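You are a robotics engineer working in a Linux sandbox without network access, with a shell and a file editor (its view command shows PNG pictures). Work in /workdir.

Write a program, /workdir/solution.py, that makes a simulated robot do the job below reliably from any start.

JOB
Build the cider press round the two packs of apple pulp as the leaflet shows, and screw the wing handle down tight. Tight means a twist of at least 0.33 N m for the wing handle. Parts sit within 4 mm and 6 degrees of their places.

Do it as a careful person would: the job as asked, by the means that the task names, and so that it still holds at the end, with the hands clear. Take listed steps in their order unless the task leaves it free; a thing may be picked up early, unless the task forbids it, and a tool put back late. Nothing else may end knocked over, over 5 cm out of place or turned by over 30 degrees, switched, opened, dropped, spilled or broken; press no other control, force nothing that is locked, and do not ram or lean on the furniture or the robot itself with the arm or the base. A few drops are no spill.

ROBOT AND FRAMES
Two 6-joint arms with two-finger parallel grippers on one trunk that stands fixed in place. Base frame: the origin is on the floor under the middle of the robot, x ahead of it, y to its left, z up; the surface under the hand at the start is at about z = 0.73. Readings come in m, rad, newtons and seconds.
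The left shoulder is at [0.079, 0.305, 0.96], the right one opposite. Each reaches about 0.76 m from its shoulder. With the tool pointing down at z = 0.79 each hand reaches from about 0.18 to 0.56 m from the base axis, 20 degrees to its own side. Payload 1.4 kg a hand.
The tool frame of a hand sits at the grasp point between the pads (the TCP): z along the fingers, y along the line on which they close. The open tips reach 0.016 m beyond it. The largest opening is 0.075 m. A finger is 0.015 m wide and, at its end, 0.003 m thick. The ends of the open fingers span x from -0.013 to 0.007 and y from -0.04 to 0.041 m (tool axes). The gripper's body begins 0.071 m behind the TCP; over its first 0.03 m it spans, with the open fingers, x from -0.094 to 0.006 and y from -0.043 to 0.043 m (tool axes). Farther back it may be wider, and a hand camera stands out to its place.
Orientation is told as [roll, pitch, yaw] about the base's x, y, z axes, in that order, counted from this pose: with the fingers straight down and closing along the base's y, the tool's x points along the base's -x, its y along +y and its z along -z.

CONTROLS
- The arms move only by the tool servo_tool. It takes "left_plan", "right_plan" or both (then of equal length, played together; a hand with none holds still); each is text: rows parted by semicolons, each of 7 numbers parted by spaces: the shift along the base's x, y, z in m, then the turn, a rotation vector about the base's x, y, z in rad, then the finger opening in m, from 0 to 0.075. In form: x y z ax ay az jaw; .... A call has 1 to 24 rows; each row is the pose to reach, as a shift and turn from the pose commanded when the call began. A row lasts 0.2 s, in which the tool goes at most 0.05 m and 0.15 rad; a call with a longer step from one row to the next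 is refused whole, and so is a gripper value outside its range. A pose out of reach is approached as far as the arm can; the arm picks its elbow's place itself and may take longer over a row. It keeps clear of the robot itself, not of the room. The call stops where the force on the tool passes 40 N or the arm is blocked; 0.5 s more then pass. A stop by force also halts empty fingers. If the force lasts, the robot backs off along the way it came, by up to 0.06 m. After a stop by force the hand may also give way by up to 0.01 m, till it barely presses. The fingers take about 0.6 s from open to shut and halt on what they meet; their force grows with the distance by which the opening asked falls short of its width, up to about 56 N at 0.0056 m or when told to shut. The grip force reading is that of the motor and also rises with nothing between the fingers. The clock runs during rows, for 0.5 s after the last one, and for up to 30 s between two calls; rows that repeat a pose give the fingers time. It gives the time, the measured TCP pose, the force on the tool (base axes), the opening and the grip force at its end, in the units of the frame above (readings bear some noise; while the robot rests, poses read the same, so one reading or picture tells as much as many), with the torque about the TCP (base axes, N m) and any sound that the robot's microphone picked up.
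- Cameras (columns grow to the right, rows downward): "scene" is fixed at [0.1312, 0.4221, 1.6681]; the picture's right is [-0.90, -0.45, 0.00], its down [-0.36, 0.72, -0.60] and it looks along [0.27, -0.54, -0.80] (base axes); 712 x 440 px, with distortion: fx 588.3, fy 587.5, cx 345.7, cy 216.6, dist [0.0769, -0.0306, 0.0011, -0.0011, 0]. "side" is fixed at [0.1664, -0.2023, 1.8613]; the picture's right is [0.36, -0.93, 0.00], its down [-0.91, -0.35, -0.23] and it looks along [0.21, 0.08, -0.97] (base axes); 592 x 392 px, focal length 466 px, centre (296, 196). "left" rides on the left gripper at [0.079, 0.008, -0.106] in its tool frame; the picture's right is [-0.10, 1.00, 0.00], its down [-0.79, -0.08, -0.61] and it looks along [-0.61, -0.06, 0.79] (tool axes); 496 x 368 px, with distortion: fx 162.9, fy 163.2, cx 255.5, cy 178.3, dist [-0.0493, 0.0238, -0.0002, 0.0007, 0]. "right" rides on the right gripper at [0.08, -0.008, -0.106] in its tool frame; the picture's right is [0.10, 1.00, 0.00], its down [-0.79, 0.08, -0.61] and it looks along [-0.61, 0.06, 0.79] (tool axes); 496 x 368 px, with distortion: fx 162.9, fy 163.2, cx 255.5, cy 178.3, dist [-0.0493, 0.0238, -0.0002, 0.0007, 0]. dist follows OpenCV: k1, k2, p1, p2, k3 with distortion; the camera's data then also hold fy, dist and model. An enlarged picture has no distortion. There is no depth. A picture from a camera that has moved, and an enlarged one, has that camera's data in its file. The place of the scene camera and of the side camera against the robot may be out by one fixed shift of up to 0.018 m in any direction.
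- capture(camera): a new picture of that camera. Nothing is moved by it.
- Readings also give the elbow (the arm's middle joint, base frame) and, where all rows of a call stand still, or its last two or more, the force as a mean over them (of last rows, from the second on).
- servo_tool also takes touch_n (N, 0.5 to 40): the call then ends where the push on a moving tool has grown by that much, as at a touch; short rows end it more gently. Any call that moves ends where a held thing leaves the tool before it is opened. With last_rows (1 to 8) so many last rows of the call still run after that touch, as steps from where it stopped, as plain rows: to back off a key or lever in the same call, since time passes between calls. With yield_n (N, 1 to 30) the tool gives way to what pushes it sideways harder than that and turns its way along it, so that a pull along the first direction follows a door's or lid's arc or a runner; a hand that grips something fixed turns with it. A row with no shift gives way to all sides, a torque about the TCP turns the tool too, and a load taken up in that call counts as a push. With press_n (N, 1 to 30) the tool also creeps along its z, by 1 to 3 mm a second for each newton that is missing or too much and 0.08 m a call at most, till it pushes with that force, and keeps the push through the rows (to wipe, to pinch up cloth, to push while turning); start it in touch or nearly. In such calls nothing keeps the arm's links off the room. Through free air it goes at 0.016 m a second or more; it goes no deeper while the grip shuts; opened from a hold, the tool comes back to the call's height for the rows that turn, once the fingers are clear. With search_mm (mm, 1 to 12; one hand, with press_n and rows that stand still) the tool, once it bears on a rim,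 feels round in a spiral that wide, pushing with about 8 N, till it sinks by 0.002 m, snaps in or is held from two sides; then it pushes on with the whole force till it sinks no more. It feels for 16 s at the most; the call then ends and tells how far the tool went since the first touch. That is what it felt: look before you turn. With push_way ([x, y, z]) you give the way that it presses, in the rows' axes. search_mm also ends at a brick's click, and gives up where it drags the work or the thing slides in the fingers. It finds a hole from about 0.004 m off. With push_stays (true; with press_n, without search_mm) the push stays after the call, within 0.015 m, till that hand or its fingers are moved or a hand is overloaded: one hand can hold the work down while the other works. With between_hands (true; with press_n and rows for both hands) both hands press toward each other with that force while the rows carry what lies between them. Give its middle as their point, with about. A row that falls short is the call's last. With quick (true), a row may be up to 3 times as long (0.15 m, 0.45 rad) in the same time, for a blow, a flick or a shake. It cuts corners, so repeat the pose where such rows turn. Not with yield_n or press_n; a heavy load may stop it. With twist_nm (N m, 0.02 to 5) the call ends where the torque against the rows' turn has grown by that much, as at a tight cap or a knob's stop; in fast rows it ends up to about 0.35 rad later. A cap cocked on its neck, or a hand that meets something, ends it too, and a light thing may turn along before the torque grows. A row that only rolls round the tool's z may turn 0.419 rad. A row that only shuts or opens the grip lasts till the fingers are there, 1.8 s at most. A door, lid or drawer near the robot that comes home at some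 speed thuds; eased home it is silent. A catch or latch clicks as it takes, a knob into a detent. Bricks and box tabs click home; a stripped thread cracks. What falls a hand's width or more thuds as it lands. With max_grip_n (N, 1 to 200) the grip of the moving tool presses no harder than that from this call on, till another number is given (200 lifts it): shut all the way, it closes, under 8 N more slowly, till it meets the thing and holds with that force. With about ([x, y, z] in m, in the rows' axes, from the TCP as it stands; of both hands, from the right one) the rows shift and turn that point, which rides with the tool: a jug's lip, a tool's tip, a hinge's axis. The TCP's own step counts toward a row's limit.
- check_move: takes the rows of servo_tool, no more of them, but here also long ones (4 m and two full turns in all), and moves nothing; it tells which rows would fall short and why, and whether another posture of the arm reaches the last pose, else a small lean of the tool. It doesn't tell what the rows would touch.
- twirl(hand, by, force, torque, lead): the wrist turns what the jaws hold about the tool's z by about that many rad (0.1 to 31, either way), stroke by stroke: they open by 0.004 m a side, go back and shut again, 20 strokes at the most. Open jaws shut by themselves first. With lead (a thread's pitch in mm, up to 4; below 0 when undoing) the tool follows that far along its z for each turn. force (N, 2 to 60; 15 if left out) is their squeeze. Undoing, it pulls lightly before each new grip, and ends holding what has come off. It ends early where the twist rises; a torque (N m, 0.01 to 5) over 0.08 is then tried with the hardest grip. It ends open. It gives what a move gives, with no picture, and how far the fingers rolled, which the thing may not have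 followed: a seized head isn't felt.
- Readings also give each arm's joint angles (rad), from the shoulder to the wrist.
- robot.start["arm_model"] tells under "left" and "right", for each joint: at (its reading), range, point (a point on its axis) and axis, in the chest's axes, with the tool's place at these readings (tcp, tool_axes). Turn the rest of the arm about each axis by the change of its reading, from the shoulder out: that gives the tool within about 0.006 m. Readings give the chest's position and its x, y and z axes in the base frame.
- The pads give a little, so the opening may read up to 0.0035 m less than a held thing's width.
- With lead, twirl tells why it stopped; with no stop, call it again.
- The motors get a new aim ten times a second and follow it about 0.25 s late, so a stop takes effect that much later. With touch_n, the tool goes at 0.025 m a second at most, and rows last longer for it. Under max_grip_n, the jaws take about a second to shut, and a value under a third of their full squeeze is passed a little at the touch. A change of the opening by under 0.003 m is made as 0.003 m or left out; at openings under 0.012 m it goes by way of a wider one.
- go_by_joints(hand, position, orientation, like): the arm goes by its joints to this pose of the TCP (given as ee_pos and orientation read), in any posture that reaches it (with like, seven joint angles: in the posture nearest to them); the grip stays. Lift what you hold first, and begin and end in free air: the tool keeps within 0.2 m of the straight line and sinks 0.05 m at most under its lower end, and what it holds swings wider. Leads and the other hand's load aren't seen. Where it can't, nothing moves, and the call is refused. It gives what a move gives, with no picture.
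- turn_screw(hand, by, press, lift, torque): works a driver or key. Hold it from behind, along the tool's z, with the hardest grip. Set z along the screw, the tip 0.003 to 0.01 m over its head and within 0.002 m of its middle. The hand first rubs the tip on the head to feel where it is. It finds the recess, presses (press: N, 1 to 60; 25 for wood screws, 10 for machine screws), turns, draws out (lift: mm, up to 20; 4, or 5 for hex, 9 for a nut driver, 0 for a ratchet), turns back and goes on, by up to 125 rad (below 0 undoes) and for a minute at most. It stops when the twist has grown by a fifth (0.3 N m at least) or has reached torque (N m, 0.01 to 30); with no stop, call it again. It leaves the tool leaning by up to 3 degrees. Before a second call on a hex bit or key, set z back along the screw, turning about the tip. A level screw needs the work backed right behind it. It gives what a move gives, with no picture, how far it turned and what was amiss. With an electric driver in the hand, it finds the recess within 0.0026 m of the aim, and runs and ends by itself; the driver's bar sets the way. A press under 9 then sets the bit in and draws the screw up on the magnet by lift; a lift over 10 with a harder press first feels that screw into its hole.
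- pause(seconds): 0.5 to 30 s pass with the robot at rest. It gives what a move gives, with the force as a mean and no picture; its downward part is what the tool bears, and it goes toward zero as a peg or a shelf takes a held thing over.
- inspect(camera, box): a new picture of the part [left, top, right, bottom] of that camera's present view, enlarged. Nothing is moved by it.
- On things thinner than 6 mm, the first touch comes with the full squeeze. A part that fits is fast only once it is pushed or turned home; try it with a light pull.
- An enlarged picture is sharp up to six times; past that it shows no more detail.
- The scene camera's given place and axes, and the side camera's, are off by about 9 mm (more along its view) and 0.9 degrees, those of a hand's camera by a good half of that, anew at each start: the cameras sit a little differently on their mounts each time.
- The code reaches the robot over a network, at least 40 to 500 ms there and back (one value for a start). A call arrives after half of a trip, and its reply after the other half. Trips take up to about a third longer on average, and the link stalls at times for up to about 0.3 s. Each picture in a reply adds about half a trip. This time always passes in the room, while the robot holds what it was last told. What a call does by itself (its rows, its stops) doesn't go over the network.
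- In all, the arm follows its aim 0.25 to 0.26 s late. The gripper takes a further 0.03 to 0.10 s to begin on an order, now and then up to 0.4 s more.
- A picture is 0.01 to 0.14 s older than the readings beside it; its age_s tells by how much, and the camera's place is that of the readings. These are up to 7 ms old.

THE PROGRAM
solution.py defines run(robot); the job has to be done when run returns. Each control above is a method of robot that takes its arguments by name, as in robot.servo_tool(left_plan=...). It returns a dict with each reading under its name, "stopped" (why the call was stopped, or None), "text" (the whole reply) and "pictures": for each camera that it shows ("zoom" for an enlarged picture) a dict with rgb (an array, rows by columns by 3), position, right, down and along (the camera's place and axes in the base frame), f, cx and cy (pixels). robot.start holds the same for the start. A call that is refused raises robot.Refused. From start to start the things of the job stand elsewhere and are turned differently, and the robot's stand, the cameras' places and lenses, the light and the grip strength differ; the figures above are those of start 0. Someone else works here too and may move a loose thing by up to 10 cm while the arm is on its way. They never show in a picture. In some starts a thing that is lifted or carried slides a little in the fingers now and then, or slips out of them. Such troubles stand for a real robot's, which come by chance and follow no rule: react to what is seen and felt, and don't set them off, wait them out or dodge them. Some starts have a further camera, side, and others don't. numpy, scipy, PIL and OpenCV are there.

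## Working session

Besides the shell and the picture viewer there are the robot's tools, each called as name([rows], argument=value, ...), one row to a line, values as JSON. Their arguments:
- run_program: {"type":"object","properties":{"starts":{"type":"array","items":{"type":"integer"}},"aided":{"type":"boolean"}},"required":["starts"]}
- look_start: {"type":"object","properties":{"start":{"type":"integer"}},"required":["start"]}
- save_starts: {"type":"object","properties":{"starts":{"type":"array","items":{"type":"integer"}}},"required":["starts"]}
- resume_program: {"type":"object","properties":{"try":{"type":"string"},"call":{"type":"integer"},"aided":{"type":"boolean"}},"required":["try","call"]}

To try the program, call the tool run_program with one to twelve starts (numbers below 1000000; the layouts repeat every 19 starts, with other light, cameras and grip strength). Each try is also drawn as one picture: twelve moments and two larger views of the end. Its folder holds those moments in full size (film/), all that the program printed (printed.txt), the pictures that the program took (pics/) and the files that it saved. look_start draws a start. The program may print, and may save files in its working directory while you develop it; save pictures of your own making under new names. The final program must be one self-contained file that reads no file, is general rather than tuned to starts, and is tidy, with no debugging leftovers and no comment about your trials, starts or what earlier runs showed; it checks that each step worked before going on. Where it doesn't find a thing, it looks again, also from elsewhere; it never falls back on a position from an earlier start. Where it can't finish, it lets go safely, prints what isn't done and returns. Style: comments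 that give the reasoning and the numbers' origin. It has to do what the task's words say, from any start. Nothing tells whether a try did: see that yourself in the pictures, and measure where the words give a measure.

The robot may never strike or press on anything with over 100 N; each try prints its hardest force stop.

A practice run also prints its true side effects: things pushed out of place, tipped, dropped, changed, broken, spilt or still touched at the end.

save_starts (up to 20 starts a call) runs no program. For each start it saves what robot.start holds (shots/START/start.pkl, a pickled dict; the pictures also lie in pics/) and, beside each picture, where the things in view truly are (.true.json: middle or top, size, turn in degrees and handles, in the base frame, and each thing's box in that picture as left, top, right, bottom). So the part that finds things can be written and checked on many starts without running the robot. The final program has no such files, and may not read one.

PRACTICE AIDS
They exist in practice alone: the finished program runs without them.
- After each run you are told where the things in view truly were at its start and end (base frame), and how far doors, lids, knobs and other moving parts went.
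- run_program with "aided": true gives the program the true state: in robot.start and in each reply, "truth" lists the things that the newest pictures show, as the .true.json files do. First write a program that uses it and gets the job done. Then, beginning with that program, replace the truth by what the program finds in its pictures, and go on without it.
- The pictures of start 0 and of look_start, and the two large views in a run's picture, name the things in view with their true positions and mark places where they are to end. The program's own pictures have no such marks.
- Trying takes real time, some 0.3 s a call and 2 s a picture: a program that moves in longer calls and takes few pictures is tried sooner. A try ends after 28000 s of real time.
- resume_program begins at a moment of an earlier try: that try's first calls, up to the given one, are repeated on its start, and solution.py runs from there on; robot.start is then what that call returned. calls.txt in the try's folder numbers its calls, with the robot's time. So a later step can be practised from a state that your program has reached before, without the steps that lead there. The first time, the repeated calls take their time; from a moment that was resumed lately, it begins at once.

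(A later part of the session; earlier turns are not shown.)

```bash
cd /workdir; cat src/e_parts.py; cat exp/wbase.py exp/w1.py exp/w3.py
```

```text
# --------------------------------------------------------------------- parts
# All sizes are in metres and come from fitting these outlines to close pictures
# of the parts. Each part's frame has z up as it is fitted in the press, with its
# origin in the bottom face; round parts, packs and plates have it on their axis.
TABLE_Z, BOARD = 0.73, 0.008
SLOT_R, SLOT_TOP, PAN_FLOOR, SPINDLE_TOP, RAIL_H = 0.0616, 0.047, 0.030, 0.2155, 0.0223
STAVE = np.array([0.011, 0.042, 0.115])
PACK_R, PACK_FLAT, PACK_H = 0.0482, 0.0082, 0.094
HOOP_LIP, HOOP_H, PLATE_H, BLOCK_H, COLLAR_H, WING_H = 0.015, 0.0173, 0.037, 0.024, 0.014, 0.030
PITCH = 0.003    # of the spindle's thread, which is right-handed
GROOVES = (np.arange(4) - 1.5) * 0.055 + 0.0325
RACK_PLACES = [(x, y, BOARD) for x in GROOVES for y in (-0.045, 0.045)]


def pan_shape():
    """The spindle is the z axis, the spout points along -x and the rib runs along y."""
    s = Shape(0.003)
    s.arc(0.1006, 0.0447, 1, -1, 0.001)
    s.cylinder(0.107, 0.0275, 0.0447, 0.001, hollow=slab(PAN_FLOOR, 1, 0.1006))
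    s.cylinder(0.0059, PAN_FLOOR, SPINDLE_TOP - 0.004, edges="v")
    s.cylinder(0.0042, SPINDLE_TOP - 0.004, SPINDLE_TOP, edges="t")
    for k in range(8):
        a = (k + 0.5) * math.pi / 4
        slot = s.walls(oblong(0.0563, 0.067, -0.0211, 0.0211, a), PAN_FLOOR, SLOT_TOP + 1e-5, 0.0006, -1, "t")
        s.prism(oblong(0.0526, 0.072, -0.0246, 0.0246, a), PAN_FLOOR, SLOT_TOP, 0.0006, "t", slot)
    for a in (0, math.pi):
        s.prism(oblong(-0.0044, 0.0044, 0.007, 0.052, a), PAN_FLOOR, 0.0405, 0.0008, "t")
    gutter = s.walls(oblong(-0.14, -0.1, -0.012, 0.012), 0.026, 0.04, 0.0008, -1, "")
    s.prism(oblong(-0.1317, -0.1, -0.0157, 0.0157), 0.022, 0.038, 0.0008, "tbv", gutter)
    for k in range(4):
        a = (k + 0.5) * math.pi / 2
        s.cylinder(0.0135, 0, 0.029, 0, "b", centre=(0.0993 * math.cos(a), 0.0993 * math.sin(a)))
    return s.done()


def box_shape(x0, x1, y0, y1, z0, z1, bevel=0.0, step=0.002):
    s = Shape(step)
    s.prism(oblong(x0, x1, y0, y1), z0, z1, bevel)
    return s.done()


def stave_shape():
    """Both ends are chamfered all round."""
    s, (thick, wide, tall) = Shape(), STAVE * [0.5, 0.5, 1]
    rings = ((0.0016, 0), (0, 0.0032), (0, tall - 0.0032), (0.0016, tall))
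    s.loft([np.c_[oblong(cut - thick, thick - cut, cut - wide, wide - cut), [z] * 4] for cut, z in rings], crease=0.3)
    return s.done()


def pack_shape():
    s = Shape(0.003)
    rings = ((0.0025, 0), (0, 0.008), (0, PACK_H - 0.008), (0.0025, PACK_H))
    s.loft([bow(PACK_R - inset, PACK_FLAT + inset, z, 10) for inset, z in rings])
    return s.done()


def hoop_shape():
    """A skirt that goes round the staves, a lip that rests on them, and two tabs."""
    s = Shape(0.003)
    s.arc(0.0762, 0, -1)
    s.arc(0.0736, HOOP_H, 1)
    s.cylinder(0.0759, 0, HOOP_H, 0.002, "v", slab(-1, 1, 0.0715))
    s.cylinder(0.0736, HOOP_LIP, HOOP_H, 0, "", s.bore(0.0548, HOOP_LIP, HOOP_H, 0.0003))
    for a in (0, math.pi):
        s.prism(oblong(-0.0157, 0.0157, 0.0632, 0.0675, a), HOOP_H, 0.0412, 0.0012)
    return s.done()


def plate_shape():
    s = Shape()
    s.loft([bow(0.0515, 0.0078, z, 12) for z in (0, 0.0132)], 0.0003)
    s.prism(oblong(0.0212, 0.0368, -0.0298, 0.0298), 0.0132, PLATE_H, 0.001)
    return s.done()


def block_shape():
    s = Shape()
    s.prism(oblong(-0.046, 0.046, -0.018, 0.018), 0, BLOCK_H, 0.0003, hollow=s.bore(0.0069, 0, BLOCK_H))
    return s.done()


def collar_shape():
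    s = Shape()
    s.cylinder(0.019, 0, COLLAR_H, 0.0007, hollow=s.bore(0.0066, 0, COLLAR_H, 0.0007))
    return s.done()


def wing_shape():
    s = Shape()
    s.cylinder(0.015, 0, WING_H, 0.0007, hollow=s.bore(0.0061, 0, WING_H, 0.0005))
    for a in (0, math.pi):
        s.prism(oblong(-0.0055, 0.0055, 0.012, 0.0485, a), 0.013, WING_H, 0.0025)
    return s.done()


def board_shape(grooves=(), staves=()):
    """A board, with grooves across x, and with staves that stand in them."""
    s = Shape(0.004)
    s.prism(oblong(-0.15, 0.15, -0.115, 0.115), 0, BOARD, 0.0005)
    for x, side in itertools.product(grooves, (-0.0109, 0.0109)):
        s.prism(oblong(x + side - 0.0046, x + side + 0.0046, -0.0795, 0.0795), BOARD, BOARD + RAIL_H, 0.0005, "tv")
    for x, y, z in staves:
        s.prism(oblong(-0.0055, 0.0055, -0.021, 0.021) + [x, y], z, z + STAVE[2], 0.0015, "tv")
    return s.done()


def leaflet_shape():
    """An A3 card that leans back along x by 31 degrees, with its prop behind it."""
    s = Shape(0.012)
    s.loft([[[0.15, y, 0], [0, y, 0], [0.153, y, 0.2546]] for y in (-0.21, 0.21)])
    s.edges[s.edges[:, 0] > 0.601 * s.edges[:, 2] + 0.001, 14] = 2
    return s.done()


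def finger_shape(sides, opening=0.0):
    """The fingers on the given sides (+1, -1) of the tool's y axis."""
    s = Shape()
    # In mm: z, then x of the back and of the front, then the thickness.
    layers = [(-57, -90, 10, 22), (-45, -86, 9.4, 17.8), (-35, -60, 8.7, 14.3), (-24, -37.8, 7.9, 10.3),
              (-12, -27.7, 7, 6.7), (9, -12.1, 5.5, 4.2), (16, -6, 5, 3.2)]
    for side in sides:
        rings = [np.c_[oblong(back, front, *sorted(side * (np.array([0.5, thick]) + 500 * opening))), [z] * 4] / 1000
                 for z, back, front, thick in layers]
        for pair in zip(rings, rings[1:]):
            s.loft(pair)
    # No edge shows where two layers meet, and near its root the finger is only roughly of this shape.
    x, z, level = s.edges[:, 0], s.edges[:, 2], np.abs(s.edges[:, 5]) < 0.01
    s.edges[(level & (z < 0.015)) | (z < -0.045) | ((z < -0.024) & (x < 0)), 14] = 2
    return s.done()


def palm_shape():
    """The gripper's body and motor, in the tool's frame."""
    s = Shape(0.006)
    s.prism(oblong(-0.092, 0.008, -0.044, 0.044), -0.084, -0.057)
    s.cylinder(0.030, -0.2, -0.084, centre=(-TOOL_OFF, 0))
    return s.done()


def stalk_shape():
    """The hand's camera on its stalk, in the tool's frame."""
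    s = Shape(0.006)
    s.prism(oblong(-0.02, 0.066, -0.016, 0.016), -0.125, -0.1)
    s.prism(oblong(0.064, 0.101, -0.024, 0.024), -0.131, -0.092)
    return s.done()


FINGERS, PALM, STALK = {side: finger_shape([side]) for side in (1, -1)}, palm_shape(), stalk_shape()
# Boxes round the upper arm, the forearm and the wrist, each with the joint whose frame it rides in.
LIMBS = [(1, box_shape(-0.035, 0.035, -0.045, 0.045, 0.04, UPPER + 0.04, step=0.015)),
         (2, box_shape(-0.04, FORE + 0.035, -0.04, 0.04, 0.015, FORE_UP + 0.035, step=0.015)),
         (3, box_shape(-0.04, 0.08, -0.036, 0.036, -WRIST - 0.035, 0.035, step=0.012))]

HAND_HULL = np.vstack([shape.points[ConvexHull(shape.points).vertices] for shape in (PALM, STALK)])
SHOULDER = Shape(0.01)
SHOULDER.cylinder(0.058, -0.085, 0.04, centre=(0.01, 0))
SHOULDER.done()
# The palm, the camera and the limbs are known less well than the fingers, and count as that much larger.
MARGINS = {FINGERS[1]: 0.0, FINGERS[-1]: 0.0, PALM: 0.002, STALK: 0.003, **{shape: 0.006 for _, shape in LIMBS}}


def hand_bodies(tool, opening):
    """Shapes and poses of the two fingers, the palm and the camera."""
    across = tool[..., :3, 1] * np.asarray(opening)[..., None] / 2
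    return [(FINGERS[side], shifted(tool, side * across)) for side in FINGERS] + [(PALM, tool), (STALK, tool)]


def pinches(points, axis, width, cost=0.0, step=7.5):
    """Grips at `points` that close along `axis`, which is level or upright, coming from every direction round it."""
    grips = []
    for point in np.array(points, float).reshape(-1, 3) / 1000:
        for angle in np.arange(-180, 180, step) * DEG:
            along = rot(np.multiply(axis, angle)) @ ([1, 0, 0] if axis[2] else -UP)
            # The middle of a pad's flat end lies 6 mm beyond the TCP.
            grips.append((pose(np.c_[np.cross(axis, along), axis, along], point - 0.006 * along), width / 1000, cost))
    return grips


class Kind:
    """A sort of part: its shape, the turns that leave it looking the same, and the ways to hold it.

    `rough` is how closely its outline follows the model, and `flips` tells if it is the same upside down.
    """

    def __init__(self, name, shape, symmetry=1, grips=(), rough=0.0003, flips=False):
        self.name, self.shape, self.rough = name, shape, rough
        self.turns = self.alike = np.array([pose(rz(2 * math.pi * k / symmetry)) for k in range(symmetry)])
        if flips:
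            self.alike = np.vstack([self.turns, self.turns @ turned(np.eye(4), [math.pi, 0, 0], shape.middle * UP)])
        if grips:
            tools, widths, costs = map(np.array, zip(*grips))
            gaps = [clearance(body, poses, shape, np.eye(4), 0.003) for body, poses in hand_bodies(tools, widths + 0.006)]
            free = np.min(gaps, 0) > 0.0015
            self.tools, self.widths, self.costs = tools[free], widths[free], costs[free]

    def mistrust(self, tool):
        """Make a grip that has failed, and those within 20 degrees of it, dearer."""
        self.costs[(self.tools[:, :3, :3] * tool[:3, :3]).sum((1, 2)) > 1 + 2 * math.cos(20 * DEG)] += 0.3


def part_kinds():
    """Points are in mm in the part's frame; a grip costs more the less firmly it holds."""
    x, y = np.eye(3)[:2]
    stave, pack, hoop, plate, block, collar, wing = ([] for _ in range(7))
    for z, cost in ((111, 1.0), (106, 0.4), (98, 0.1), (85, 0.1), (65, 0.2), (48, 0.3)):
        stave += pinches([0, 0, z], y, 42, cost + 0.3) + pinches([0, 0, z], x, 11, cost)
        stave += pinches([[0, -12, z], [0, 12, z]], x, 11, cost + 0.3, 15)
    hoop += pinches([0, 65.4, 32], y, 5.3) + pinches([0, 65.4, 32], -y, 5.3)
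    for sign in (1, -1):
        for off, width, cost in ((0, 40, 0), (10, 39.7, 0.1), (17, 38.5, 0.4), (23, 37, 1.0)):
            for side in {off, -off}:
                pack += pinches([[8.2 + width / 2, side, z] for z in (84, 74, 55)], sign * x, width, cost)
        # The higher a plate is held, the less it has to drop inside the hoop.
        for (off, cost), (z, extra) in itertools.product(((0, 0), (11, 0.2), (21, 0.5)), ((28, 0), (33, 0.1), (39, 0.8))):
            plate += pinches([[29, side, z] for side in {off, -off}], sign * x, 15.6, cost + extra)
            plate += pinches([29, 0, z], sign * y, 59.6, 0.2 + extra) * (off == 0)
    for off, cost in ((0, 0), (14, 0.2), (28, 0.6)):
        block += pinches([[side, 0, 15] for side in {off, -off}], y, 36, cost)
    for z, cost in ((10, 0), (12, 0.2), (14, 0.6)):
        collar += pinches([0, 0, z], y, 38, cost)
    for a in range(-40, 41, 10):
        wing += pinches([0, 0, 16], rz(a * DEG) @ x, 30, abs(a) / 50) + pinches([0, 0, 22], rz(a * DEG) @ x, 30, 0.2 + abs(a) / 50)
    wing += pinches([[0, 30, 22], [0, -30, 22]], x, 11, 0.5)
    # The rest are for parts that have fallen over. What lies flat leaves room only for the very fingertips.
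    stave += pinches([[side, 0, z] for side in (-9, -6, 6, 9) for z in (105, 88, 65)], y, 42, 1.2, 10)
    stave += pinches([[0, side, z] for side in (-17, 17) for z in (105, 88, 65)], x, 11, 1.2, 10)
    for sign in (1, -1):
        block += pinches([[side, up, 12] for side in (-24, 24) for up in (-8, 8)], sign * UP, 24, 1.2, 15)
        collar += pinches([[0, 17, 7], [0, -17, 7]], sign * UP, 14, 1.2, 15)
        for out in (rz(a * DEG) @ x for a in range(-60, 61, 20)):
            hoop += pinches(64.2 * out + 15 * UP, sign * out, 23.5, 2.5, 10)
        wing += pinches([[up, side, 21.5] for side in (-32, 32) for up in (-3, 3)], sign * UP, 17, 1.2)
        # On its round side a pack leaves room under its edge only, so the tips take it aslant to the flat side.
        for slant, side in itertools.product((22, 30), (1, -1)):
            across = rz(side * slant * DEG) @ x
            middle = [39.5, side * 27.6, 0] - 15.65 / across[0] * across + 10 * side * np.cross(UP, across)
            pack += pinches([middle + z * UP for z in (60, 74)], sign * across, 31.3 / across[0] + 1, slant / 15)
    return {kind.name: kind for kind in (
        Kind("pan", pan_shape()), Kind("leaflet", leaflet_shape(), rough=0.002),
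        Kind("board", board_shape(), rough=0.0006), Kind("rack", board_shape(GROOVES), rough=0.0006),
        Kind("full rack", board_shape(GROOVES, RACK_PLACES), rough=0.0008),
        Kind("stave", stave_shape(), 2, stave, flips=True), Kind("pack", pack_shape(), 1, pack, 0.0015, flips=True),
        Kind("hoop", hoop_shape(), 2, hoop), Kind("plate", plate_shape(), 1, plate),
        Kind("block", block_shape(), 2, block, flips=True), Kind("collar", collar_shape(), 24, collar, flips=True),
        Kind("wing", wing_shape(), 2, wing))}


def desc(c):
    T=c.T@c.grip; return '%s e%d o%d d%d c%.1f'%(np.round(T[:2,3],2),math.asin(min(1,-T[2,2]))/DEG,(c.opening-c.width)*1000,c.drop*1000,c.cost)
def state(call,tag):
    th=call.station.thing; arm=call.arm; R=call.T[:3,:3]; foot=th.shape.middle*[1,1,0]
    log(tag,'off',mm((apply(th.T,foot)-apply(call.T,foot))@R),dg(gap(call.T,th.T)[1]@R),'F',arm.force,'aim-read',mm(gap(arm.reading,arm.aim)[0]),'gap',mm(arm.opening),'t',REC.last['time_s'])
def wrap_method(cls,name,before=None,after=None):
    f=getattr(cls,name)
    def g(self,*a,**k):
        if before: before(self,*a,**k)
        r=f(self,*a,**k)
        if after: after(r,self,*a,**k)
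        return r
    setattr(cls,name,g)
_plan=plan
def plan(cell,things,seat,begun):
    t=time.process_time(); r=_plan(cell,things,seat,begun)
    if not r: log('PLAN none',seat.name,[(np.round(t.middle,3),np.round(t.T[2,:3],2)) for t in things][:2]); return r
    a,b=r
    log('PLAN',seat.name,int(yaw_of(seat.local)/DEG),'%s w%d z%d: %s > %s %s'%(a.arm.hand,a.width*1000,1000*apply(a.grip,[0,0,.006])[2],desc(a),desc(b),'SEAT' if b.station.seat else 'REST'),'fallen'*fallen(a.station.thing),'%.0fs'%(time.process_time()-t)); return a,b
def _taken(r,w,call):
    arm=call.arm; log('taken gap',mm(arm.opening),'width',mm(call.width),'F',arm.force,'aim-read',mm(gap(arm.reading,arm.aim)[0]),'grip',REC.last[arm.hand+'_grasp_force'])
wrap_method(Worker,'take',after=_taken)
def _inhand(r,w,call,*a):
    d,t=gap(np.eye(4),call.arm.held.local@call.grip); log('in hand',mm(d),dg(t),'' if r is call else 'REVISED '+desc(r)); state(r,'  ')
wrap_method(Worker,'in_hand',after=_inhand)
wrap_method(Worker,'lower',before=lambda w,call,h,st: state(call,'lower from'),after=lambda r,w,call,h,st: state(call,'lower to %.0f %s'%(h*1000,r)+(' steer %s'%mm(st[:2]) if st.any() else '')))
def _seated(r,w,th,seat):
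    P=w.cell.pan.T@seat.local; P=min([P@T for T in th.kind.turns],key=lambda T:norm(gap(T,th.T)[1]))
    if norm(P[:3,3]-th.T[:3,3])<0.05: log('SEATED' if r<0.8 else 'NOT SEATED',th.name,mm((th.middle-apply(P,th.shape.middle))@P[:3,:3]),dg(gap(P,th.T)[1]@P[:3,:3]),'t',REC.last['time_s'])
    else: log('NOT SEATED, rests at',np.round(th.middle,3),'up',np.round(th.T[2,:3],2))
wrap_method(Worker,'misfit',after=_seated)
_ex=Scout.examine
def examine(self,*a):
    t=Cell.track; Cell.track=_track
    try: return _ex(self,*a)
    finally: Cell.track=t
Scout.examine=examine
def resume():
    import glob
    run,n=open('/workdir/resume.txt').read().split(); REC.n=int(n)
    return load(glob.glob('/workdir/runs/%s*/ck%s.pkl'%(run,n))[0])
def begin(robot):
    if robot.start['time_s']>0: return resume()
    c=Cell(robot); sc=Scout(c); sc.set_out(); return Worker(c,sc),leaflet_steps()
def checkpoint(w,steps): save('ck%d.pkl'%REC.n,(w,steps),w.cell); log('CHECKPOINT')

wrap_method(Worker,'recover',before=lambda w,arm,thing: log('TROUBLE',str(sys.exc_info()[1])[:90],'held',bool(arm.held),'gap',mm(arm.opening),'at',np.round(thing.middle,3),'t',REC.last['time_s']))
_where=Worker.whereabouts
def whereabouts(self,thing):
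    was=thing.middle; r=_where(self,thing)
    if r is not thing or norm(r.middle-was)>0.006: log('TROUBLE over:','same' if r is thing else 'found anew','moved',mm(r.middle-was),'up',np.round(r.T[2,:3],2))
    return r
Worker.whereabouts=whereabouts
_fa=find_again
def find_again(scout,thing,guesses=()):
    was=thing.middle; r=_fa(scout,thing,guesses); log('TROUBLE hunted',r.name,'moved',mm(r.middle-was),'to',np.round(r.middle,3),'up',np.round(r.T[2,:3],2),'t',REC.last['time_s']); return r
wrap_method(Hunt,'best',after=lambda r,h,sc,name,g,spot: log('TROUBLE  rating %.2f'%r[0],name,len(h.shots),np.round(apply(r[1],h.cell.kinds[name].shape.middle),3),np.round(r[1][2,:3],2)))
_br=best_righting
def best_righting(cell,pack):
    way,arm,R=r=_br(cell,pack); log('PLAN righting',arm.hand,'skew',dg(way.skew),'run',mm(way.run),way.square,np.round(R[:,2],2)); return r
_WATCH=[]
def _moved(r,arm,*a):
    if _WATCH:
        tip=apply(arm.T,Handle.TIP)-_WATCH[0].wing.T[:3,3]; a=math.atan2(tip[1],tip[0])
        log('wing push at %.0f r %.1f z %.1f'%(a/DEG,1000*norm(tip[:2]),1000*tip[2]),'F',np.round(arm.force@rz(a),1))
wrap_method(Arm,'move',after=_moved)
for _n in ('crank','tighten'): wrap_method(Handle,_n,before=lambda h,*a:_WATCH.append(h),after=lambda r,h,*a:_WATCH.clear())
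wrap_method(Handle,'choose_push',after=lambda r,h: log('WING push',r[0].hand,np.round(r[1][:3,2],2),np.round(r[1][:3,0],2),'point',mm(r[2]),'dir',np.round(-r[3][:2,1],2)))
def _located(r,h):
    L=inv(h.cell.pan.T)@h.wing.T; log('WING at',mm(L[:3,3]),'yaw %.0f tilt %.1f gap %.1f'%(yaw_of(h.wing.T)/DEG,tilt_of(L)/DEG,1000*h.gap()),'pan',mm(h.cell.pan.T[:2,3]),dg(yaw_of(h.cell.pan.T)))
wrap_method(Handle,'locate',after=_located)
wrap_method(Handle,'choose_round',after=lambda r,h,z: log('WING round',r[0].hand,dg(r[1:3])))
wrap_method(Handle,'crank',after=lambda r,h,*a: log('WING cranked, stopped',r,'expect yaw %.0f'%(yaw_of(h.wing.T)/DEG)))
wrap_method(Handle,'tighten',after=lambda r,h: log('WING tight',r))
wrap_method(Worker,'start_thread',after=lambda r,w,call: log('WING started',mm((inv(w.cell.pan.T)@call.arm.held.T)[:3,3]),'stroke',dg(gap(call.arm.held.T,call.T)[1][2])))
def main(robot,s):
    w,steps=begin(robot)
    try:
        while steps:
            if steps[0][0].name=='stave' and len(steps[0])==8: steps[0]=stave_order(w.cell,steps[0])
            checkpoint(w,steps)
            w.fill(steps[0][0])
            steps[0].pop(0)
            if not steps[0]: steps.pop(0)
        checkpoint(w,steps)
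        h=Handle(w,[t for t in w.cell.things if t.name=='wing'][0])
        _t=h.tighten
        def tighten(): checkpoint(w,steps); return _t()
        h.tighten=tighten
        h.screw_down(); print('done',REC.n)
    except Trouble as e:
        log('TROUBLE, giving up',traceback.format_exc()[-700:]); print('gave up:',e,REC.n); checkpoint(w,steps)
    stand_clear(w)
# drop test: the fingers are opened on the way, to practise the recovery
_DROP={}
_run=Arm.run
def run_(arm,aims):
    if not (arm.held and _DROP): return _run(arm,aims)
    if _DROP['skip']>0: _DROP['skip']-=1; return _run(arm,aims)
    r=min(_DROP['row'],len(aims)-2); _DROP.clear()
    rows=[np.r_[np.concatenate(gap(arm.aim,T)),arm.jaw if k<r else min(0.075,arm.opening+0.008)] for k,T in enumerate(aims[:r+2])]
    reply=arm.robot.servo_tool(**{arm.hand+'_plan':'; '.join(' '.join('%.5f'%v for v in row) for row in rows)})
    arm.read(reply); arm.aim=aims[r+1]
    if reply['stopped']: arm.anchor()
    arm.jaw=0.0; _run(arm,[arm.aim]*2)
    log('TROUBLE DROPPED',arm.held.name,'row',r,'from',np.round(arm.held.middle,3),'up',np.round(arm.held.T[2,:3],2),'gap',mm(arm.opening))
    save('ck%d.pkl'%REC.n,(WW,STEPS,arm,arm.held),WW.cell)
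    return 'dropped'
Arm.run=run_
def snap(w):
    c=w.cell
    for n in ('scene','side'):
        if n in c.cameras: c.belief.retire(c.shoot(c.cameras[n]))
def main(robot,s):
    global WW,STEPS
    rng=np.random.default_rng(s)
    w,steps,*held=begin(robot); WW,STEPS=w,steps; out=[]
    if held:
        arm,thing=held; w.doubtful=[]; w.cell.kinds[thing.name]
        w.recover(arm,thing); find_again(w.scout,thing)
    while steps:
        if steps[0][0].name=='stave' and len(steps[0])==8 and not held: steps[0]=stave_order(w.cell,steps[0])
        seat=steps[0][0]; checkpoint(w,steps)
        test=rng.random()<CHANCE.get(seat.name,0.7) and not held
        if test:
            lift=rng.random()<0.4
            _DROP.update(skip=0 if lift else 1,row=int(rng.integers(5,9) if lift else rng.integers(3,12)))
        try:
            w.fill(seat); out+=[seat.name+' ok']*test
        except Trouble as e:
            log('TROUBLE UNRECOVERED',seat.name,e); out+=[seat.name+' LOST']; checkpoint(w,steps); break
        steps[0].pop(0)
        if not steps[0]: steps.pop(0)
    print(out,w.doubtful,REC.n)
CHANCE={'stave':0.35,'pack':0.0}
```

```bash
cd /workdir; for s in 9 12; do echo == $s; W=170 ./lg 042_start$s 'TROUBLE|PLAN|SEATED' | tail -60; done
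```

```text
== 9
 57 PLAN pack 0 left w37 z84: [0.39 0.35] e75 o22 d0 c0.0 > [0.55 0.13] e74 o22 d1 c0.2 SEAT  3s
 88 SEATED pack [-0.6  0.4 -0.1] [-0.35  0.31  0.04] t 160.5
 88 PLAN pack 180 left w37 z84: [0.36 0.51] e89 o22 d0 c0.0 > [0.49 0.09] e89 o12 d5 c0.8 SEAT  2s
120 SEATED pack [-0.1  2.  -0.9] [-0.13 -0.22  0.07] t 207.5
120 PLAN stave -22 left w42 z106: [0.56 0.44] e60 o22 d0 c0.0 > [0.57 0.09] e60 o22 d9 c1.2 SEAT  0s
152 NOT SEATED stave [-0.5 -3.5  0.5] [3.26 0.11 0.07] t 265.1
152 PLAN stave -22 right w11 z106: [0.57 0.07] e4 o22 d0 c0.1 > [0.57 0.08] e7 o22 d1 c0.2 SEAT  2s
185 SEATED stave [ 0.1  0.4 -0.5] [0.07 0.02 0.34] t 310.5
185 PLAN stave -67 left w11 z105: [0.45 0.43] e52 o22 d0 c0.0 > [0.54 0.05] e52 o22 d5 c0.5 SEAT  2s
220 SEATED stave [ 0.1 -0.2 -0.8] [-0.01  0.2   0.02] t 365.8
220 PLAN stave 67 left w11 z106: [0.5  0.43] e44 o22 d0 c0.0 > [0.54 0.17] e45 o22 d5 c0.4 SEAT  2s
250 SEATED stave [-0.1  0.4 -0.6] [ 0.34 -0.07 -0.06] t 408.5
250 PLAN stave -112 left w11 z106: [0.45 0.34] e75 o22 d0 c0.0 > [0.49 0.06] e75 o22 d5 c0.4 SEAT  2s
286 SEATED stave [-0.2 -0.2 -0.5] [-0.13  0.1   0.41] t 457.2
286 PLAN stave 112 left w11 z106: [0.51 0.35] e82 o22 d0 c0.0 > [0.5  0.17] e82 o22 d5 c0.3 SEAT  4s
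312 SEATED stave [ 0.2  0.2 -0.7] [ 0.25 -0.07 -0.09] t 494.4
312 PLAN stave 22 left w42 z105: [0.57 0.35] e60 o22 d0 c0.0 > [0.58 0.13] e60 o6 d9 c1.8 SEAT  1s
345 SEATED stave [-0.1 -0.3 -0.3] [-0.06 -0.12  0.01] t 536.0
345 PLAN stave -157 left w42 z105: [0.6  0.35] e20 o22 d0 c0.0 > [0.45 0.09] e20 o6 d1 c1.9 SEAT  2s
358 TROUBLE DROPPED stave row 9 from [0.487 0.212 1.015] up [ 0.22 -0.22  0.95] gap 0.0
358 TROUBLE the left arm was stopped: dropped held True gap 0.0 at [0.487 0.212 1.015] t 562.5
372 TROUBLE  rating 1.15 stave 5 [0.467 0.23  0.735] [-1.    0.01 -0.01]
372 TROUBLE hunted stave moved [ -19.9   18.3 -280. ] to [0.467 0.23  0.735] up [-1.   -0.01  0.01] t 588.7
372 NOT SEATED, rests at [0.467 0.23  0.735] up [-1.   -0.01  0.01]
372 PLAN stave -157 left w42 z105: [0.42 0.22] e49 o12 d0 c0.7 > [ 0.38 -0.04] e39 o22 d0 c3.0 REST fallen 8s
401 NOT SEATED, rests at [ 0.39  -0.032  0.787] up [0. 0. 1.]
401 PLAN stave -157 left w11 z106: [ 0.39 -0.03] e22 o22 d0 c0.0 > [0.46 0.1 ] e22 o22 d5 c0.3 SEAT  3s
429 SEATED stave [ 0.3 -0.3 -0.7] [-0.29 -0.03  0.4 ] t 701.0
429 PLAN stave 157 left w42 z105: [0.6  0.44] e40 o22 d0 c0.0 > [0.45 0.14] e40 o6 d1 c2.1 SEAT  3s
441 TROUBLE DROPPED stave row 6 from [0.615 0.441 0.837] up [0.01 0.   1.  ] gap 0.0
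441 TROUBLE the left arm was stopped: dropped held True gap 0.0 at [0.615 0.441 0.837] t 721.7
456 TROUBLE  rating 1.17 stave 5 [0.613 0.44  0.795] [ 0. -0.  1.]
456 TROUBLE hunted stave moved [ -2.   -0.8 -41.4] to [0.613 0.44  0.795] up [ 0. -0.  1.] t 749.8
456 NOT SEATED, rests at [0.613 0.44  0.795] up [ 0. -0.  1.]
456 PLAN stave 157 left w42 z105: [0.6  0.44] e19 o22 d0 c0.0 > [0.45 0.14] e20 o6 d1 c2.0 SEAT  3s
489 SEATED stave [-0.4 -0.3 -0.7] [ 0.01  0.61 -0.71] t 809.4
489 PLAN hoop 0 left w5 z32: [ 0.56 -0.09] e45 o22 d0 c1.0 > [0.52 0.18] e45 o22 d5 c0.3 SEAT  1s
522 SEATED hoop [-1.7  0.2  0.1] [-0.01  0.03  0.12] t 856.9
522 PLAN plate 0 left w59 z33: [ 0.45 -0.13] e35 o15 d0 c0.0 > [0.54 0.11] e37 o15 d12 c0.8 SEAT  2s
557 NOT SEATED plate [-2.4  4.2 -1.3] [-0.2  -0.73  0.2 ] t 909.6
557 PLAN plate 0 right w59 z39: [0.54 0.11] e21 o15 d0 c0.3 > [0.54 0.11] e22 o15 d1 c0.3 SEAT  2s
580 TROUBLE something holds the right hand back held True gap 59.0 at [0.547 0.108 0.895] t 945.5
597 TROUBLE  rating 1.02 plate 5 [0.549 0.104 0.872] [ 0.04 -0.    1.  ]
597 TROUBLE hunted plate moved [  2.1  -2.  -42.8] to [0.549 0.104 0.872] up [0.04 0.   1.  ] t 981.3
597 NOT SEATED plate [ 1.3 -5.1 -0.9] [ -0.25  -2.57 -15.48] t 981.3
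597 PLAN plate 0 left w59 z39: [0.54 0.11] e27 o15 d0 c0.4 > [0.54 0.11] e30 o15 d1 c0.2 SEAT  2s
629 SEATED plate [ 0.4 -0.1 -1. ] [-0.54 -1.26 -0.13] t 1036.7
629 PLAN plate 180 right w15 z33: [ 0.41 -0.28] e82 o21 d0 c0.0 > [ 0.37 -0.  ] e82 o21 d1 c1.3 REST  10s
657 NOT SEATED, rests at [ 0.374 -0.     0.747] up [ 0.03 -0.01  1.  ]
657 PLAN plate 180 right w15 z33: [0.36 0.01] e37 o21 d0 c0.3 > [0.49 0.1 ] e37 o13 d1 c0.7 SEAT  7s
691 SEATED plate [-1.1 -0.6 -0.8] [ 0.2  -1.6  -0.05] t 1140.7
691 PLAN block 0 right w36 z15: [ 0.58 -0.26] e67 o12 d0 c0.4 > [ 0.36 -0.03] e67 o22 d1 c1.4 REST  2s
703 TROUBLE DROPPED block row 11 from [ 0.362 -0.03   0.783] up [0.   0.01 1.  ] gap 0.0
703 TROUBLE the right arm was stopped: dropped held True gap 0.0 at [ 0.362 -0.03   0.783] t 1164.2
704 TROUBLE UNRECOVERED block no free place for the right arm
== 12
571 TROUBLE  rating 0.99 stave 5 [0.45  0.384 0.796] [ 0.   -0.01  1.  ]
571 TROUBLE hunted stave moved [ -2.2  -2.2 -36.9] to [0.449 0.384 0.796] up [-0.01 -0.    1.  ] t 1146.0
571 NOT SEATED, rests at [0.449 0.384 0.796] up [-0.01 -0.    1.  ]
571 PLAN stave 112 left w11 z106: [0.45 0.38] e67 o22 d0 c0.0 > [0.43 0.2 ] e67 o22 d9 c0.6 SEAT  3s
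604 SEATED stave [ 0.4 -0.4 -0.5] [ 0.   -0.28 -0.29] t 1201.8
604 PLAN stave 67 left w11 z106: [0.51 0.38] e67 o22 d0 c0.0 > [0.48 0.2 ] e67 o22 d9 c0.5 SEAT  3s
634 SEATED stave [ 0.  -0.  -0.5] [ 0.29 -0.23  0.05] t 1242.5
634 PLAN stave -22 left w42 z105: [0.57 0.38] e70 o22 d0 c0.0 > [0.52 0.12] e70 o6 d9 c1.6 SEAT  1s
664 SEATED stave [ 0.1  0.1 -0.4] [-0.1   0.05  0.43] t 1278.7
664 PLAN stave 22 left w11 z106: [0.56 0.47] e22 o22 d0 c0.0 > [0.51 0.17] e22 o22 d9 c0.8 SEAT  2s
695 SEATED stave [-0.1 -0.1 -0.8] [ 0.09  0.28 -0.18] t 1323.8
695 PLAN hoop 0 left w5 z32: [ 0.51 -0.05] e52 o22 d0 c0.6 > [0.45 0.21] e52 o22 d5 c0.3 SEAT  1s
705 TROUBLE DROPPED hoop row 6 from [ 0.519 -0.117  0.794] up [ 0.02 -0.03  1.  ] gap 0.0
705 TROUBLE the left arm was stopped: dropped held True gap 0.0 at [ 0.519 -0.117  0.794] t 1344.6
720 TROUBLE  rating 1.24 hoop 5 [ 0.513 -0.113  0.758] [-0.  0.  1.]
720 TROUBLE hunted hoop moved [ -5.5   4.3 -35.6] to [ 0.513 -0.113  0.758] up [-0.  0.  1.] t 1373.5
720 NOT SEATED, rests at [ 0.513 -0.113  0.758] up [-0.  0.  1.]
720 PLAN hoop 0 left w5 z32: [ 0.51 -0.05] e52 o22 d0 c0.6 > [0.45 0.21] e52 o22 d5 c0.3 SEAT  1s
748 SEATED hoop [-1.8 -1.2  0.3] [-0.06  0.11 -0.08] t 1431.9
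748 PLAN plate 0 left w59 z33: [ 0.39 -0.2 ] e34 o15 d0 c0.0 > [0.48 0.14] e37 o15 d12 c0.8 SEAT  5s
760 TROUBLE DROPPED plate row 6 from [ 0.487 -0.057  0.909] up [-0.04 -0.01  1.  ] gap 0.0
760 TROUBLE the left arm was stopped: dropped held True gap 0.0 at [ 0.487 -0.057  0.909] t 1457.4
773 TROUBLE  rating 1.17 plate 5 [ 0.468 -0.098  0.756] [ 0.05 -0.01  1.  ]
773 TROUBLE hunted plate moved [ -19.3  -40.6 -153.2] to [ 0.468 -0.098  0.756] up [ 0.04 -0.01  1.  ] t 1477.7
773 NOT SEATED, rests at [ 0.468 -0.098  0.756] up [ 0.04 -0.01  1.  ]
773 PLAN plate 0 left w59 z33: [ 0.46 -0.1 ] e57 o15 d0 c0.1 > [0.48 0.14] e60 o15 d12 c1.3 SEAT  5s
808 SEATED plate [-1.4  1.  -1.8] [-0.77 -0.71 -0.38] t 1539.9
808 PLAN plate 180 left w15 z33: [ 0.4  -0.08] e74 o21 d0 c0.0 > [0.31 0.06] e75 o21 d1 c1.3 REST  14s
840 NOT SEATED, rests at [0.314 0.058 0.748] up [0.03 0.   1.  ]
840 PLAN plate 180 left w15 z33: [0.32 0.05] e74 o21 d0 c0.0 > [0.42 0.16] e74 o13 d1 c0.7 SEAT  7s
871 SEATED plate [-0.2 -0.7 -0.4] [0.15 0.1  0.01] t 1650.3
871 PLAN block 0 right w36 z14: [ 0.53 -0.23] e82 o22 d0 c0.3 > [ 0.42 -0.17] e82 o22 d1 c1.4 REST  2s
885 TROUBLE DROPPED block row 6 from [ 0.421 -0.169  0.774] up [ 0.01 -0.    1.  ] gap 0.0
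885 TROUBLE the right arm was stopped: dropped held True gap 0.0 at [ 0.421 -0.169  0.774] t 1674.8
899 TROUBLE  rating 1.32 block 5 [ 0.422 -0.154  0.75 ] [-0.   -0.01  1.  ]
899 TROUBLE hunted block moved [  1.2  15.3 -24.3] to [ 0.423 -0.154  0.75 ] up [ 0.   -0.01  1.  ] t 1695.0
899 NOT SEATED, rests at [ 0.423 -0.154  0.75 ] up [ 0.   -0.01  1.  ]
899 PLAN block 0 left w36 z15: [ 0.42 -0.15] e52 o22 d0 c0.3 > [0.45 0.14] e52 o22 d1 c0.1 SEAT  0s
927 SEATED block [ 0.8  0.4 -0.6] [-0.16 -0.    0.16] t 1748.2
927 PLAN collar 0 right w38 z14: [ 0.31 -0.13] e46 o22 d0 c0.3 > [0.45 0.14] e45 o22 d1 c0.1 SEAT  3s
943 TROUBLE DROPPED collar row 10 from [0.43  0.077 0.951] up [-0.06 -0.03  1.  ] gap 0.0
943 TROUBLE the right arm was stopped: dropped held True gap 0.0 at [0.43  0.077 0.951] t 1781.5
956 TROUBLE  rating 0.85 collar 5 [0.406 0.01  0.744] [-0.36 -0.21  0.91]
956 TROUBLE hunted collar moved [ -23.1  -67.6 -209.7] to [0.407 0.009 0.741] up [-0.33 -0.19  0.92] t 1802.0
956 NOT SEATED, rests at [0.407 0.009 0.741] up [-0.33 -0.19  0.92]
956 PLAN collar 0 left w38 z12: [0.41 0.01] e84 o12 d0 c1.0 > [0.45 0.14] e67 o22 d8 c0.5 SEAT  4s
991 TROUBLE the left arm was stopped: out of reach held True gap 36.3 at [0.451 0.148 0.96 ] t 1854.5
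1021 TROUBLE  rating 1.34 collar 5 [0.269 0.011 0.736] [0.02 0.03 1.  ]
1021 TROUBLE hunted collar moved [-0.1  0.4 -1.3] to [0.269 0.011 0.736] up [0.02 0.03 1.  ] t 1913.8
1021 NOT SEATED, rests at [0.269 0.011 0.736] up [0.02 0.03 1.  ]
1021 PLAN collar 0 left w38 z13: [0.27 0.01] e65 o22 d0 c1.0 > [0.45 0.14] e67 o22 d1 c0.1 SEAT  4s
1050 SEATED collar [-0.6 -0.1 -0.8] [ 0.55 -1.26 -0.14] t 1969.0
1050 PLAN wing 0 left w30 z22: [ 0.31 -0.05] e67 o22 d0 c0.2 > [0.45 0.14] e67 o22 d0 c0.0 SEAT  9s
1067 TROUBLE DROPPED wing row 6 from [0.352 0.001 0.899] up [-0.02  0.11  0.99] gap 0.0
1067 TROUBLE the left arm was stopped: dropped held True gap 0.0 at [0.352 0.001 0.899] t 2004.8
1079 TROUBLE  rating 1.02 wing 5 [0.307 0.1   0.744] [-0.    0.01 -1.  ]
1079 TROUBLE hunted wing moved [ -44.8   98.7 -154.6] to [0.307 0.1   0.744] up [-0.    0.01 -1.  ] t 2034.3
1079 NOT SEATED, rests at [0.307 0.1   0.744] up [-0.    0.01 -1.  ]
1079 PLAN none wing [(array([0.307, 0.1  , 0.744]), array([-0.  ,  0.01, -1.  ]))]
1079 TROUBLE UNRECOVERED wing no wing could be brought to its place
```

```bash
cd /workdir; cat src/g_arm.py
```

```text
# ---------------------------------------------------------------------- arms
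class Trouble(Exception):
    """A step did not go as planned."""


def room(bodies, obstacles, cap=0.012):
    """For each pose of the moving bodies, the least gap to the obstacles, up to `cap`."""
    boxes = np.array([apply(T, shape.corners) for shape, T in obstacles])
    # The robot itself stops an arm that comes within about 15 mm of the other.
    berths = np.array([0.015 * (shape in MARGINS) for shape, _ in obstacles])
    gaps = np.full(len(bodies[0][1]), cap)
    for shape, poses in bodies:
        extra, box = MARGINS.get(shape, 0.0) + berths, apply(poses, shape.corners)
        lows, highs = boxes.min(1) - cap - extra[:, None], boxes.max(1) + cap + extra[:, None]
        near = ((box.min(1)[:, None] < highs) & (box.max(1)[:, None] > lows)).all(2)
        for k in np.nonzero(near.any(0))[0]:
            rows = np.nonzero(near[:, k] & (gaps > 0))[0]
            if len(rows):
                gaps[rows] = np.minimum(gaps[rows], clearance(shape, poses[rows], *obstacles[k], cap + extra[k]) - extra[k])
    return gaps


class Arm:
    """One arm: where its tool truly is, and moves to true poses.

    The true joint angles are the read ones plus fixed offsets (the task gives 2
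    to 6 degrees at the tool) plus a sag in proportion to the weight's lever about
    each joint; the swivel, which no weight bears on, lags by its backlash instead.
    The whole arm also stands a little shifted and tilted. What is left
    is play, a twist of the tool that fades as it moves. The read angles in turn
    trail the aim as springs do, and by their friction.
    """

    PLAY = spread6(0.9, 0.17)
    GIVE = 1 / np.array([80, 80, 80, 11, 10, 10])    # rad per N m, from how far the joints trail under a known weight
    FRICTION = np.array([2, 5.5, 3.3, 2.5, 3.1, 2.4]) / 1000    # rad, half of what a joint's lag changes by as it turns back
    HAND_WEIGHT, HAND_CENTRE, BACKLASH = 9.0, np.array([-0.028, 0, -0.1]), 0.002

    def __init__(self, robot, belief, hand):
        self.robot, self.belief, self.hand = robot, belief, hand
        # Offsets, sags, play and stand; means and spreads are from fitting this model to pictures of the pan.
        self.errors = np.r_[np.zeros(6), self.BACKLASH, 0.03, 0.01, 0.05, 0.11, 0.1, np.zeros(12)]
        offsets, sags = [0.012, 0.015, 0.015, 0.065, 0.04, 0.04], [0.0006, 0.015, 0.025, 0.04, 0.04, 0.07]
        self.trim, self.swivel = np.zeros(6), 0.0
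        self.slot = belief.enrol(self, np.r_[offsets, sags, self.PLAY, spread6(4, [0.3, 0.7, 0.05])])
        self.foot = pose(None, [SWIVEL_X, SIDE[hand] * SWIVEL_Y, SHOULDER_Z])
        self.reading = self.held = None
        self.load = 0.0, np.zeros(3)    # the weight that the tool bears, and its centre
        self.read(robot.start)
        self.aim, self.jaw = self.reading, 0.075
        # At the start the TCP is only millimetres off its reading, so the shift all but cancels the offsets there.
        mix = np.eye(24)
        mix[18:21, :6] = -(adjoint(pose(None, -self.T[:3, 3])) @ joint_twists(hand, self.q))[:3]
        belief.cov[self.slot, self.slot] = mix @ belief.cov[self.slot, self.slot] @ mix.T

    def read(self, reply, aims=()):
        self.posture = list(reply[self.hand + "_joint angles"])
        self.angles = joints_of(self.hand, self.posture)
        turn = Rotation.from_euler("xyz", reply[self.hand + "_orientation"]).as_matrix()
        # The pose and the joint angles are read with separate noise, so their mean is better than either.
        reading = blend(pose(turn @ TOOL_DOWN, reply[self.hand + "_ee_pos"]), fk(self.hand, self.angles), 0.4)
        self.opening = reply[self.hand + "_finger_gap"]
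        self.force, self.torque = (np.array(reply[self.hand + key]) for key in ("_wrist_force", "_wrist_torque"))
        if self.reading is not None:
            shift, turn = gap(self.reading, reading)
            keep = math.exp(-norm(shift) / 0.08 - norm(turn) / 0.4 - 0.06 * (norm(shift) > 0.00025))
            play, cov = slice(self.slot.start + 12, self.slot.start + 18), self.belief.cov
            self.errors[12:18] *= keep
            cov[play] *= keep
            cov[:, play] *= keep
            cov[play, play] += np.diag(self.PLAY ** 2) * (1 - keep ** 2)
        self.reading = reading
        self.swing(ik(self.hand, np.array([*aims, reading]))[0][:, 0])
        self.levers = self.levers_at(self.angles)
        self.residue = inv(fk(self.hand, self.angles)) @ reading
        self.correct(0)

    def swing(self, angles):
        """Follow the swivel's outer side through the motor's angles; it only moves once the backlash is taken up."""
        for angle in [*angles[np.abs(angles - angles[-1]) > 0.015], angles[-1]]:
            self.swivel = np.clip(self.swivel, angle - self.BACKLASH, angle + self.BACKLASH)
        self.slack = (self.swivel - angles[-1]) / self.BACKLASH

    def torques(self, q, force, point, twist=np.zeros(3)):
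        """The joint torques with which `point` (tool frame) exerts a force and a twist (base axes)."""
        return joint_twists(self.hand, q).T @ np.r_[force, np.cross(apply(fk(self.hand, q), point), force) + twist]

    def levers_at(self, q):
        weight, centre = self.load
        levers = self.torques(q, -UP, self.HAND_CENTRE) + self.torques(q, -UP * weight / self.HAND_WEIGHT, centre)
        return np.r_[self.slack, levers[1:]]

    def correct(self, errors):
        self.errors = self.errors + errors
        self.q = self.angles + self.errors[:6] + self.errors[6:12] * self.levers
        self.stand = nudged(self.foot, self.errors[18:]) @ inv(self.foot)
        self.T = nudged(self.tool_at(self.q) @ self.residue, self.errors[12:18])

    def jacobian(self):
        J, twists = np.zeros((6, len(self.belief.cov))), adjoint(self.stand) @ joint_twists(self.hand, self.q)
        J[:, self.slot] = np.c_[twists, twists * self.levers, adjoint(self.T), adjoint(self.stand @ self.foot)]
        return J

    def tool_at(self, q):
        return self.stand @ fk(self.hand, q)

    def solve(self, T):
        """The true joint angles for true tool poses, and their reserve."""
        return ik(self.hand, inv(self.stand) @ T, self.q - self.angles)

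    def bodies(self, q=None, opening=None, tool=None):
        """Shapes and poses of the fingers, palm, camera and limbs, now or at other joint angles."""
        frames = self.stand @ links(self.hand, self.q if q is None else q)
        if tool is None:
            tool = self.T if q is None else frames[..., 6, :, :]
        return (hand_bodies(tool, self.opening if opening is None else opening)
                + [(shape, frames[..., joint, :, :]) for joint, shape in LIMBS])

    def room(self, q, opening, obstacles, cap, load=None):
        """For each posture, the least gap to the obstacles and to the arm's own root; `load` is a shape and its grip."""
        bodies = self.bodies(q, np.broadcast_to(opening, len(q)))
        carried = [(load[0], bodies[2][1] @ load[1])] if load else []
        gaps = room(bodies + carried, obstacles, cap)
        for shape, poses in bodies[:4] + carried:
            for own in ((SHOULDER, self.stand @ links(self.hand, q)[:, 0]), bodies[4]):
                gaps = np.minimum(gaps, clearance(shape, poses, *own, cap))
        return gaps

    def command(self, q):
        """The joint aims that, but for friction, hold the load at the true angles q."""
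        read = q - self.errors[:6] - self.errors[6:12] * self.levers_at(q - (self.q - self.angles))
        return read + self.GIVE * self.torques(q, UP * self.load[0], self.load[1])

    def aim_for(self, T, force=np.zeros(3), point=np.zeros(3), twist=np.zeros(3)):
        """The aim that has the tool at the true pose T, pushing with `force` at `point` and twisting."""
        q = self.solve(T)[0]
        return fk(self.hand, self.command(q) + self.trim + self.GIVE * self.torques(q, force, point, twist))

    def retrim(self):
        """In free air, put down to friction whatever the tool now trails its aim."""
        self.trim = np.clip(ik(self.hand, self.aim)[0] - self.command(self.solve(self.T)[0]), -0.04, 0.04)

    def stale_trim(self):
        """The share of the trim that the last move's friction left, and that goes once the joints turn again."""
        return 0.65 * np.clip(self.trim, -2 * self.FRICTION, 2 * self.FRICTION)

    def run(self, aims):
        """Command a row for each of `aims`; returns why it stopped, or None."""
        for k in range(0, len(aims), 24):
            rows = [np.r_[np.concatenate(gap(self.aim, T)), self.jaw] for T in aims[k:k + 24]]
            plan = "; ".join(" ".join(f"{value:.5f}" for value in row) for row in rows)
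            reply = self.robot.servo_tool(**{self.hand + "_plan": plan})
            self.read(reply, [] if reply["stopped"] else aims[k:k + 24])
            stopped = reply["stopped"] or ("out of reach" if f"{self.hand} hand out of reach" in reply["text"] else None)
            if stopped:
                self.anchor()
                return stopped
            self.aim = aims[k:k + 24][-1]
        return None

    def anchor(self):
        """Command the pose that the tool has: rows count from the commanded pose, which a stop leaves unknown."""
        self.aim, self.trim = self.reading, np.zeros(6)
        turn = Rotation.from_matrix(self.aim[:3, :3] @ TOOL_DOWN.T).as_euler("xyz")
        with contextlib.suppress(self.robot.Refused):
            self.read(self.robot.go_by_joints(hand=self.hand, position=self.aim[:3, 3].tolist(),
                                              orientation=turn.tolist(), like=self.posture))

    def paced(self, aims, pace):
        """Rows from the present aim through `aims`, of at most `pace` m and 4 rad a metre of it, easing in and out."""
        aims = [self.aim, *aims]
        steps = [max(norm(d) / pace, norm(w) / min(0.14, 4 * pace + 0.02), 1e-6)
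                 for d, w in map(gap, aims, aims[1:])]
        marks = np.r_[0, np.cumsum(steps)]
        n = math.ceil(marks[-1] + (1.0 if marks[-1] > 1 else 0))
        speed = np.ones(n)
        speed[[0, -1]] = 0.5 if n > 2 else 1
        rows = []
        for mark in np.cumsum(speed) / speed.sum() * marks[-1]:
            k = min(np.searchsorted(marks, mark) - 1, len(steps) - 1)
            rows.append(blend(aims[k], aims[k + 1], (mark - marks[k]) / steps[k]))
        return rows

    def move(self, aims, pace):
        # The wrist still creeps for some tenths of a second, which would spoil the next picture.
        stopped = self.run(self.paced(aims, pace) + [aims[-1]] * 2)
        if stopped:
            raise Trouble(f"the {self.hand} arm was stopped: {stopped}")

    def follow(self, path, haste):
        """Go through true joint angles in free air; the less the haste, the less it cuts corners."""
        self.trim = np.zeros(6)
        self.move([fk(self.hand, self.command(q)) for q in path], haste * (0.03 if self.held else 0.042))

    def line(self, T, pace=0.015):
        """Go straight to the true pose T."""
        shift, turn = gap(self.T, T)
        n, steps = 1 + int(norm(shift) / 0.03 + norm(turn) / 0.2), self.solve(T)[0] - self.q
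        # A joint that turns lags the way it now goes.
        self.trim += (1 - np.exp(-np.abs(steps) / 0.01)) * (self.FRICTION * np.sign(steps) - self.stale_trim())
        self.move([self.aim_for(blend(self.T, T, (k + 1) / n)) for k in range(n)], pace)

    def settle(self, T, within=0.0012, point=np.zeros(3), tries=4):
        """Go straight to T in free air, and on till `point` (tool frame) is `within` of its place."""
        for _ in range(tries):
            self.retrim()
            if norm(apply(self.T, point) - apply(T, point)) < within and norm(gap(self.T, T)[1]) < 8 * within:
                break
            self.line(T)
        if norm(apply(self.T, point) - apply(T, point)) > 0.005:
            raise Trouble(f"something holds the {self.hand} hand back")

    def fingers(self, opening):
        self.jaw = min(0.075, max(0.0, opening))
        self.run([self.aim] * 2)

    def release(self):
        """Count the hand as empty."""
        if self.held:
            self.held.attach(None)
        self.held, self.load = None, (0.0, np.zeros(3))
```

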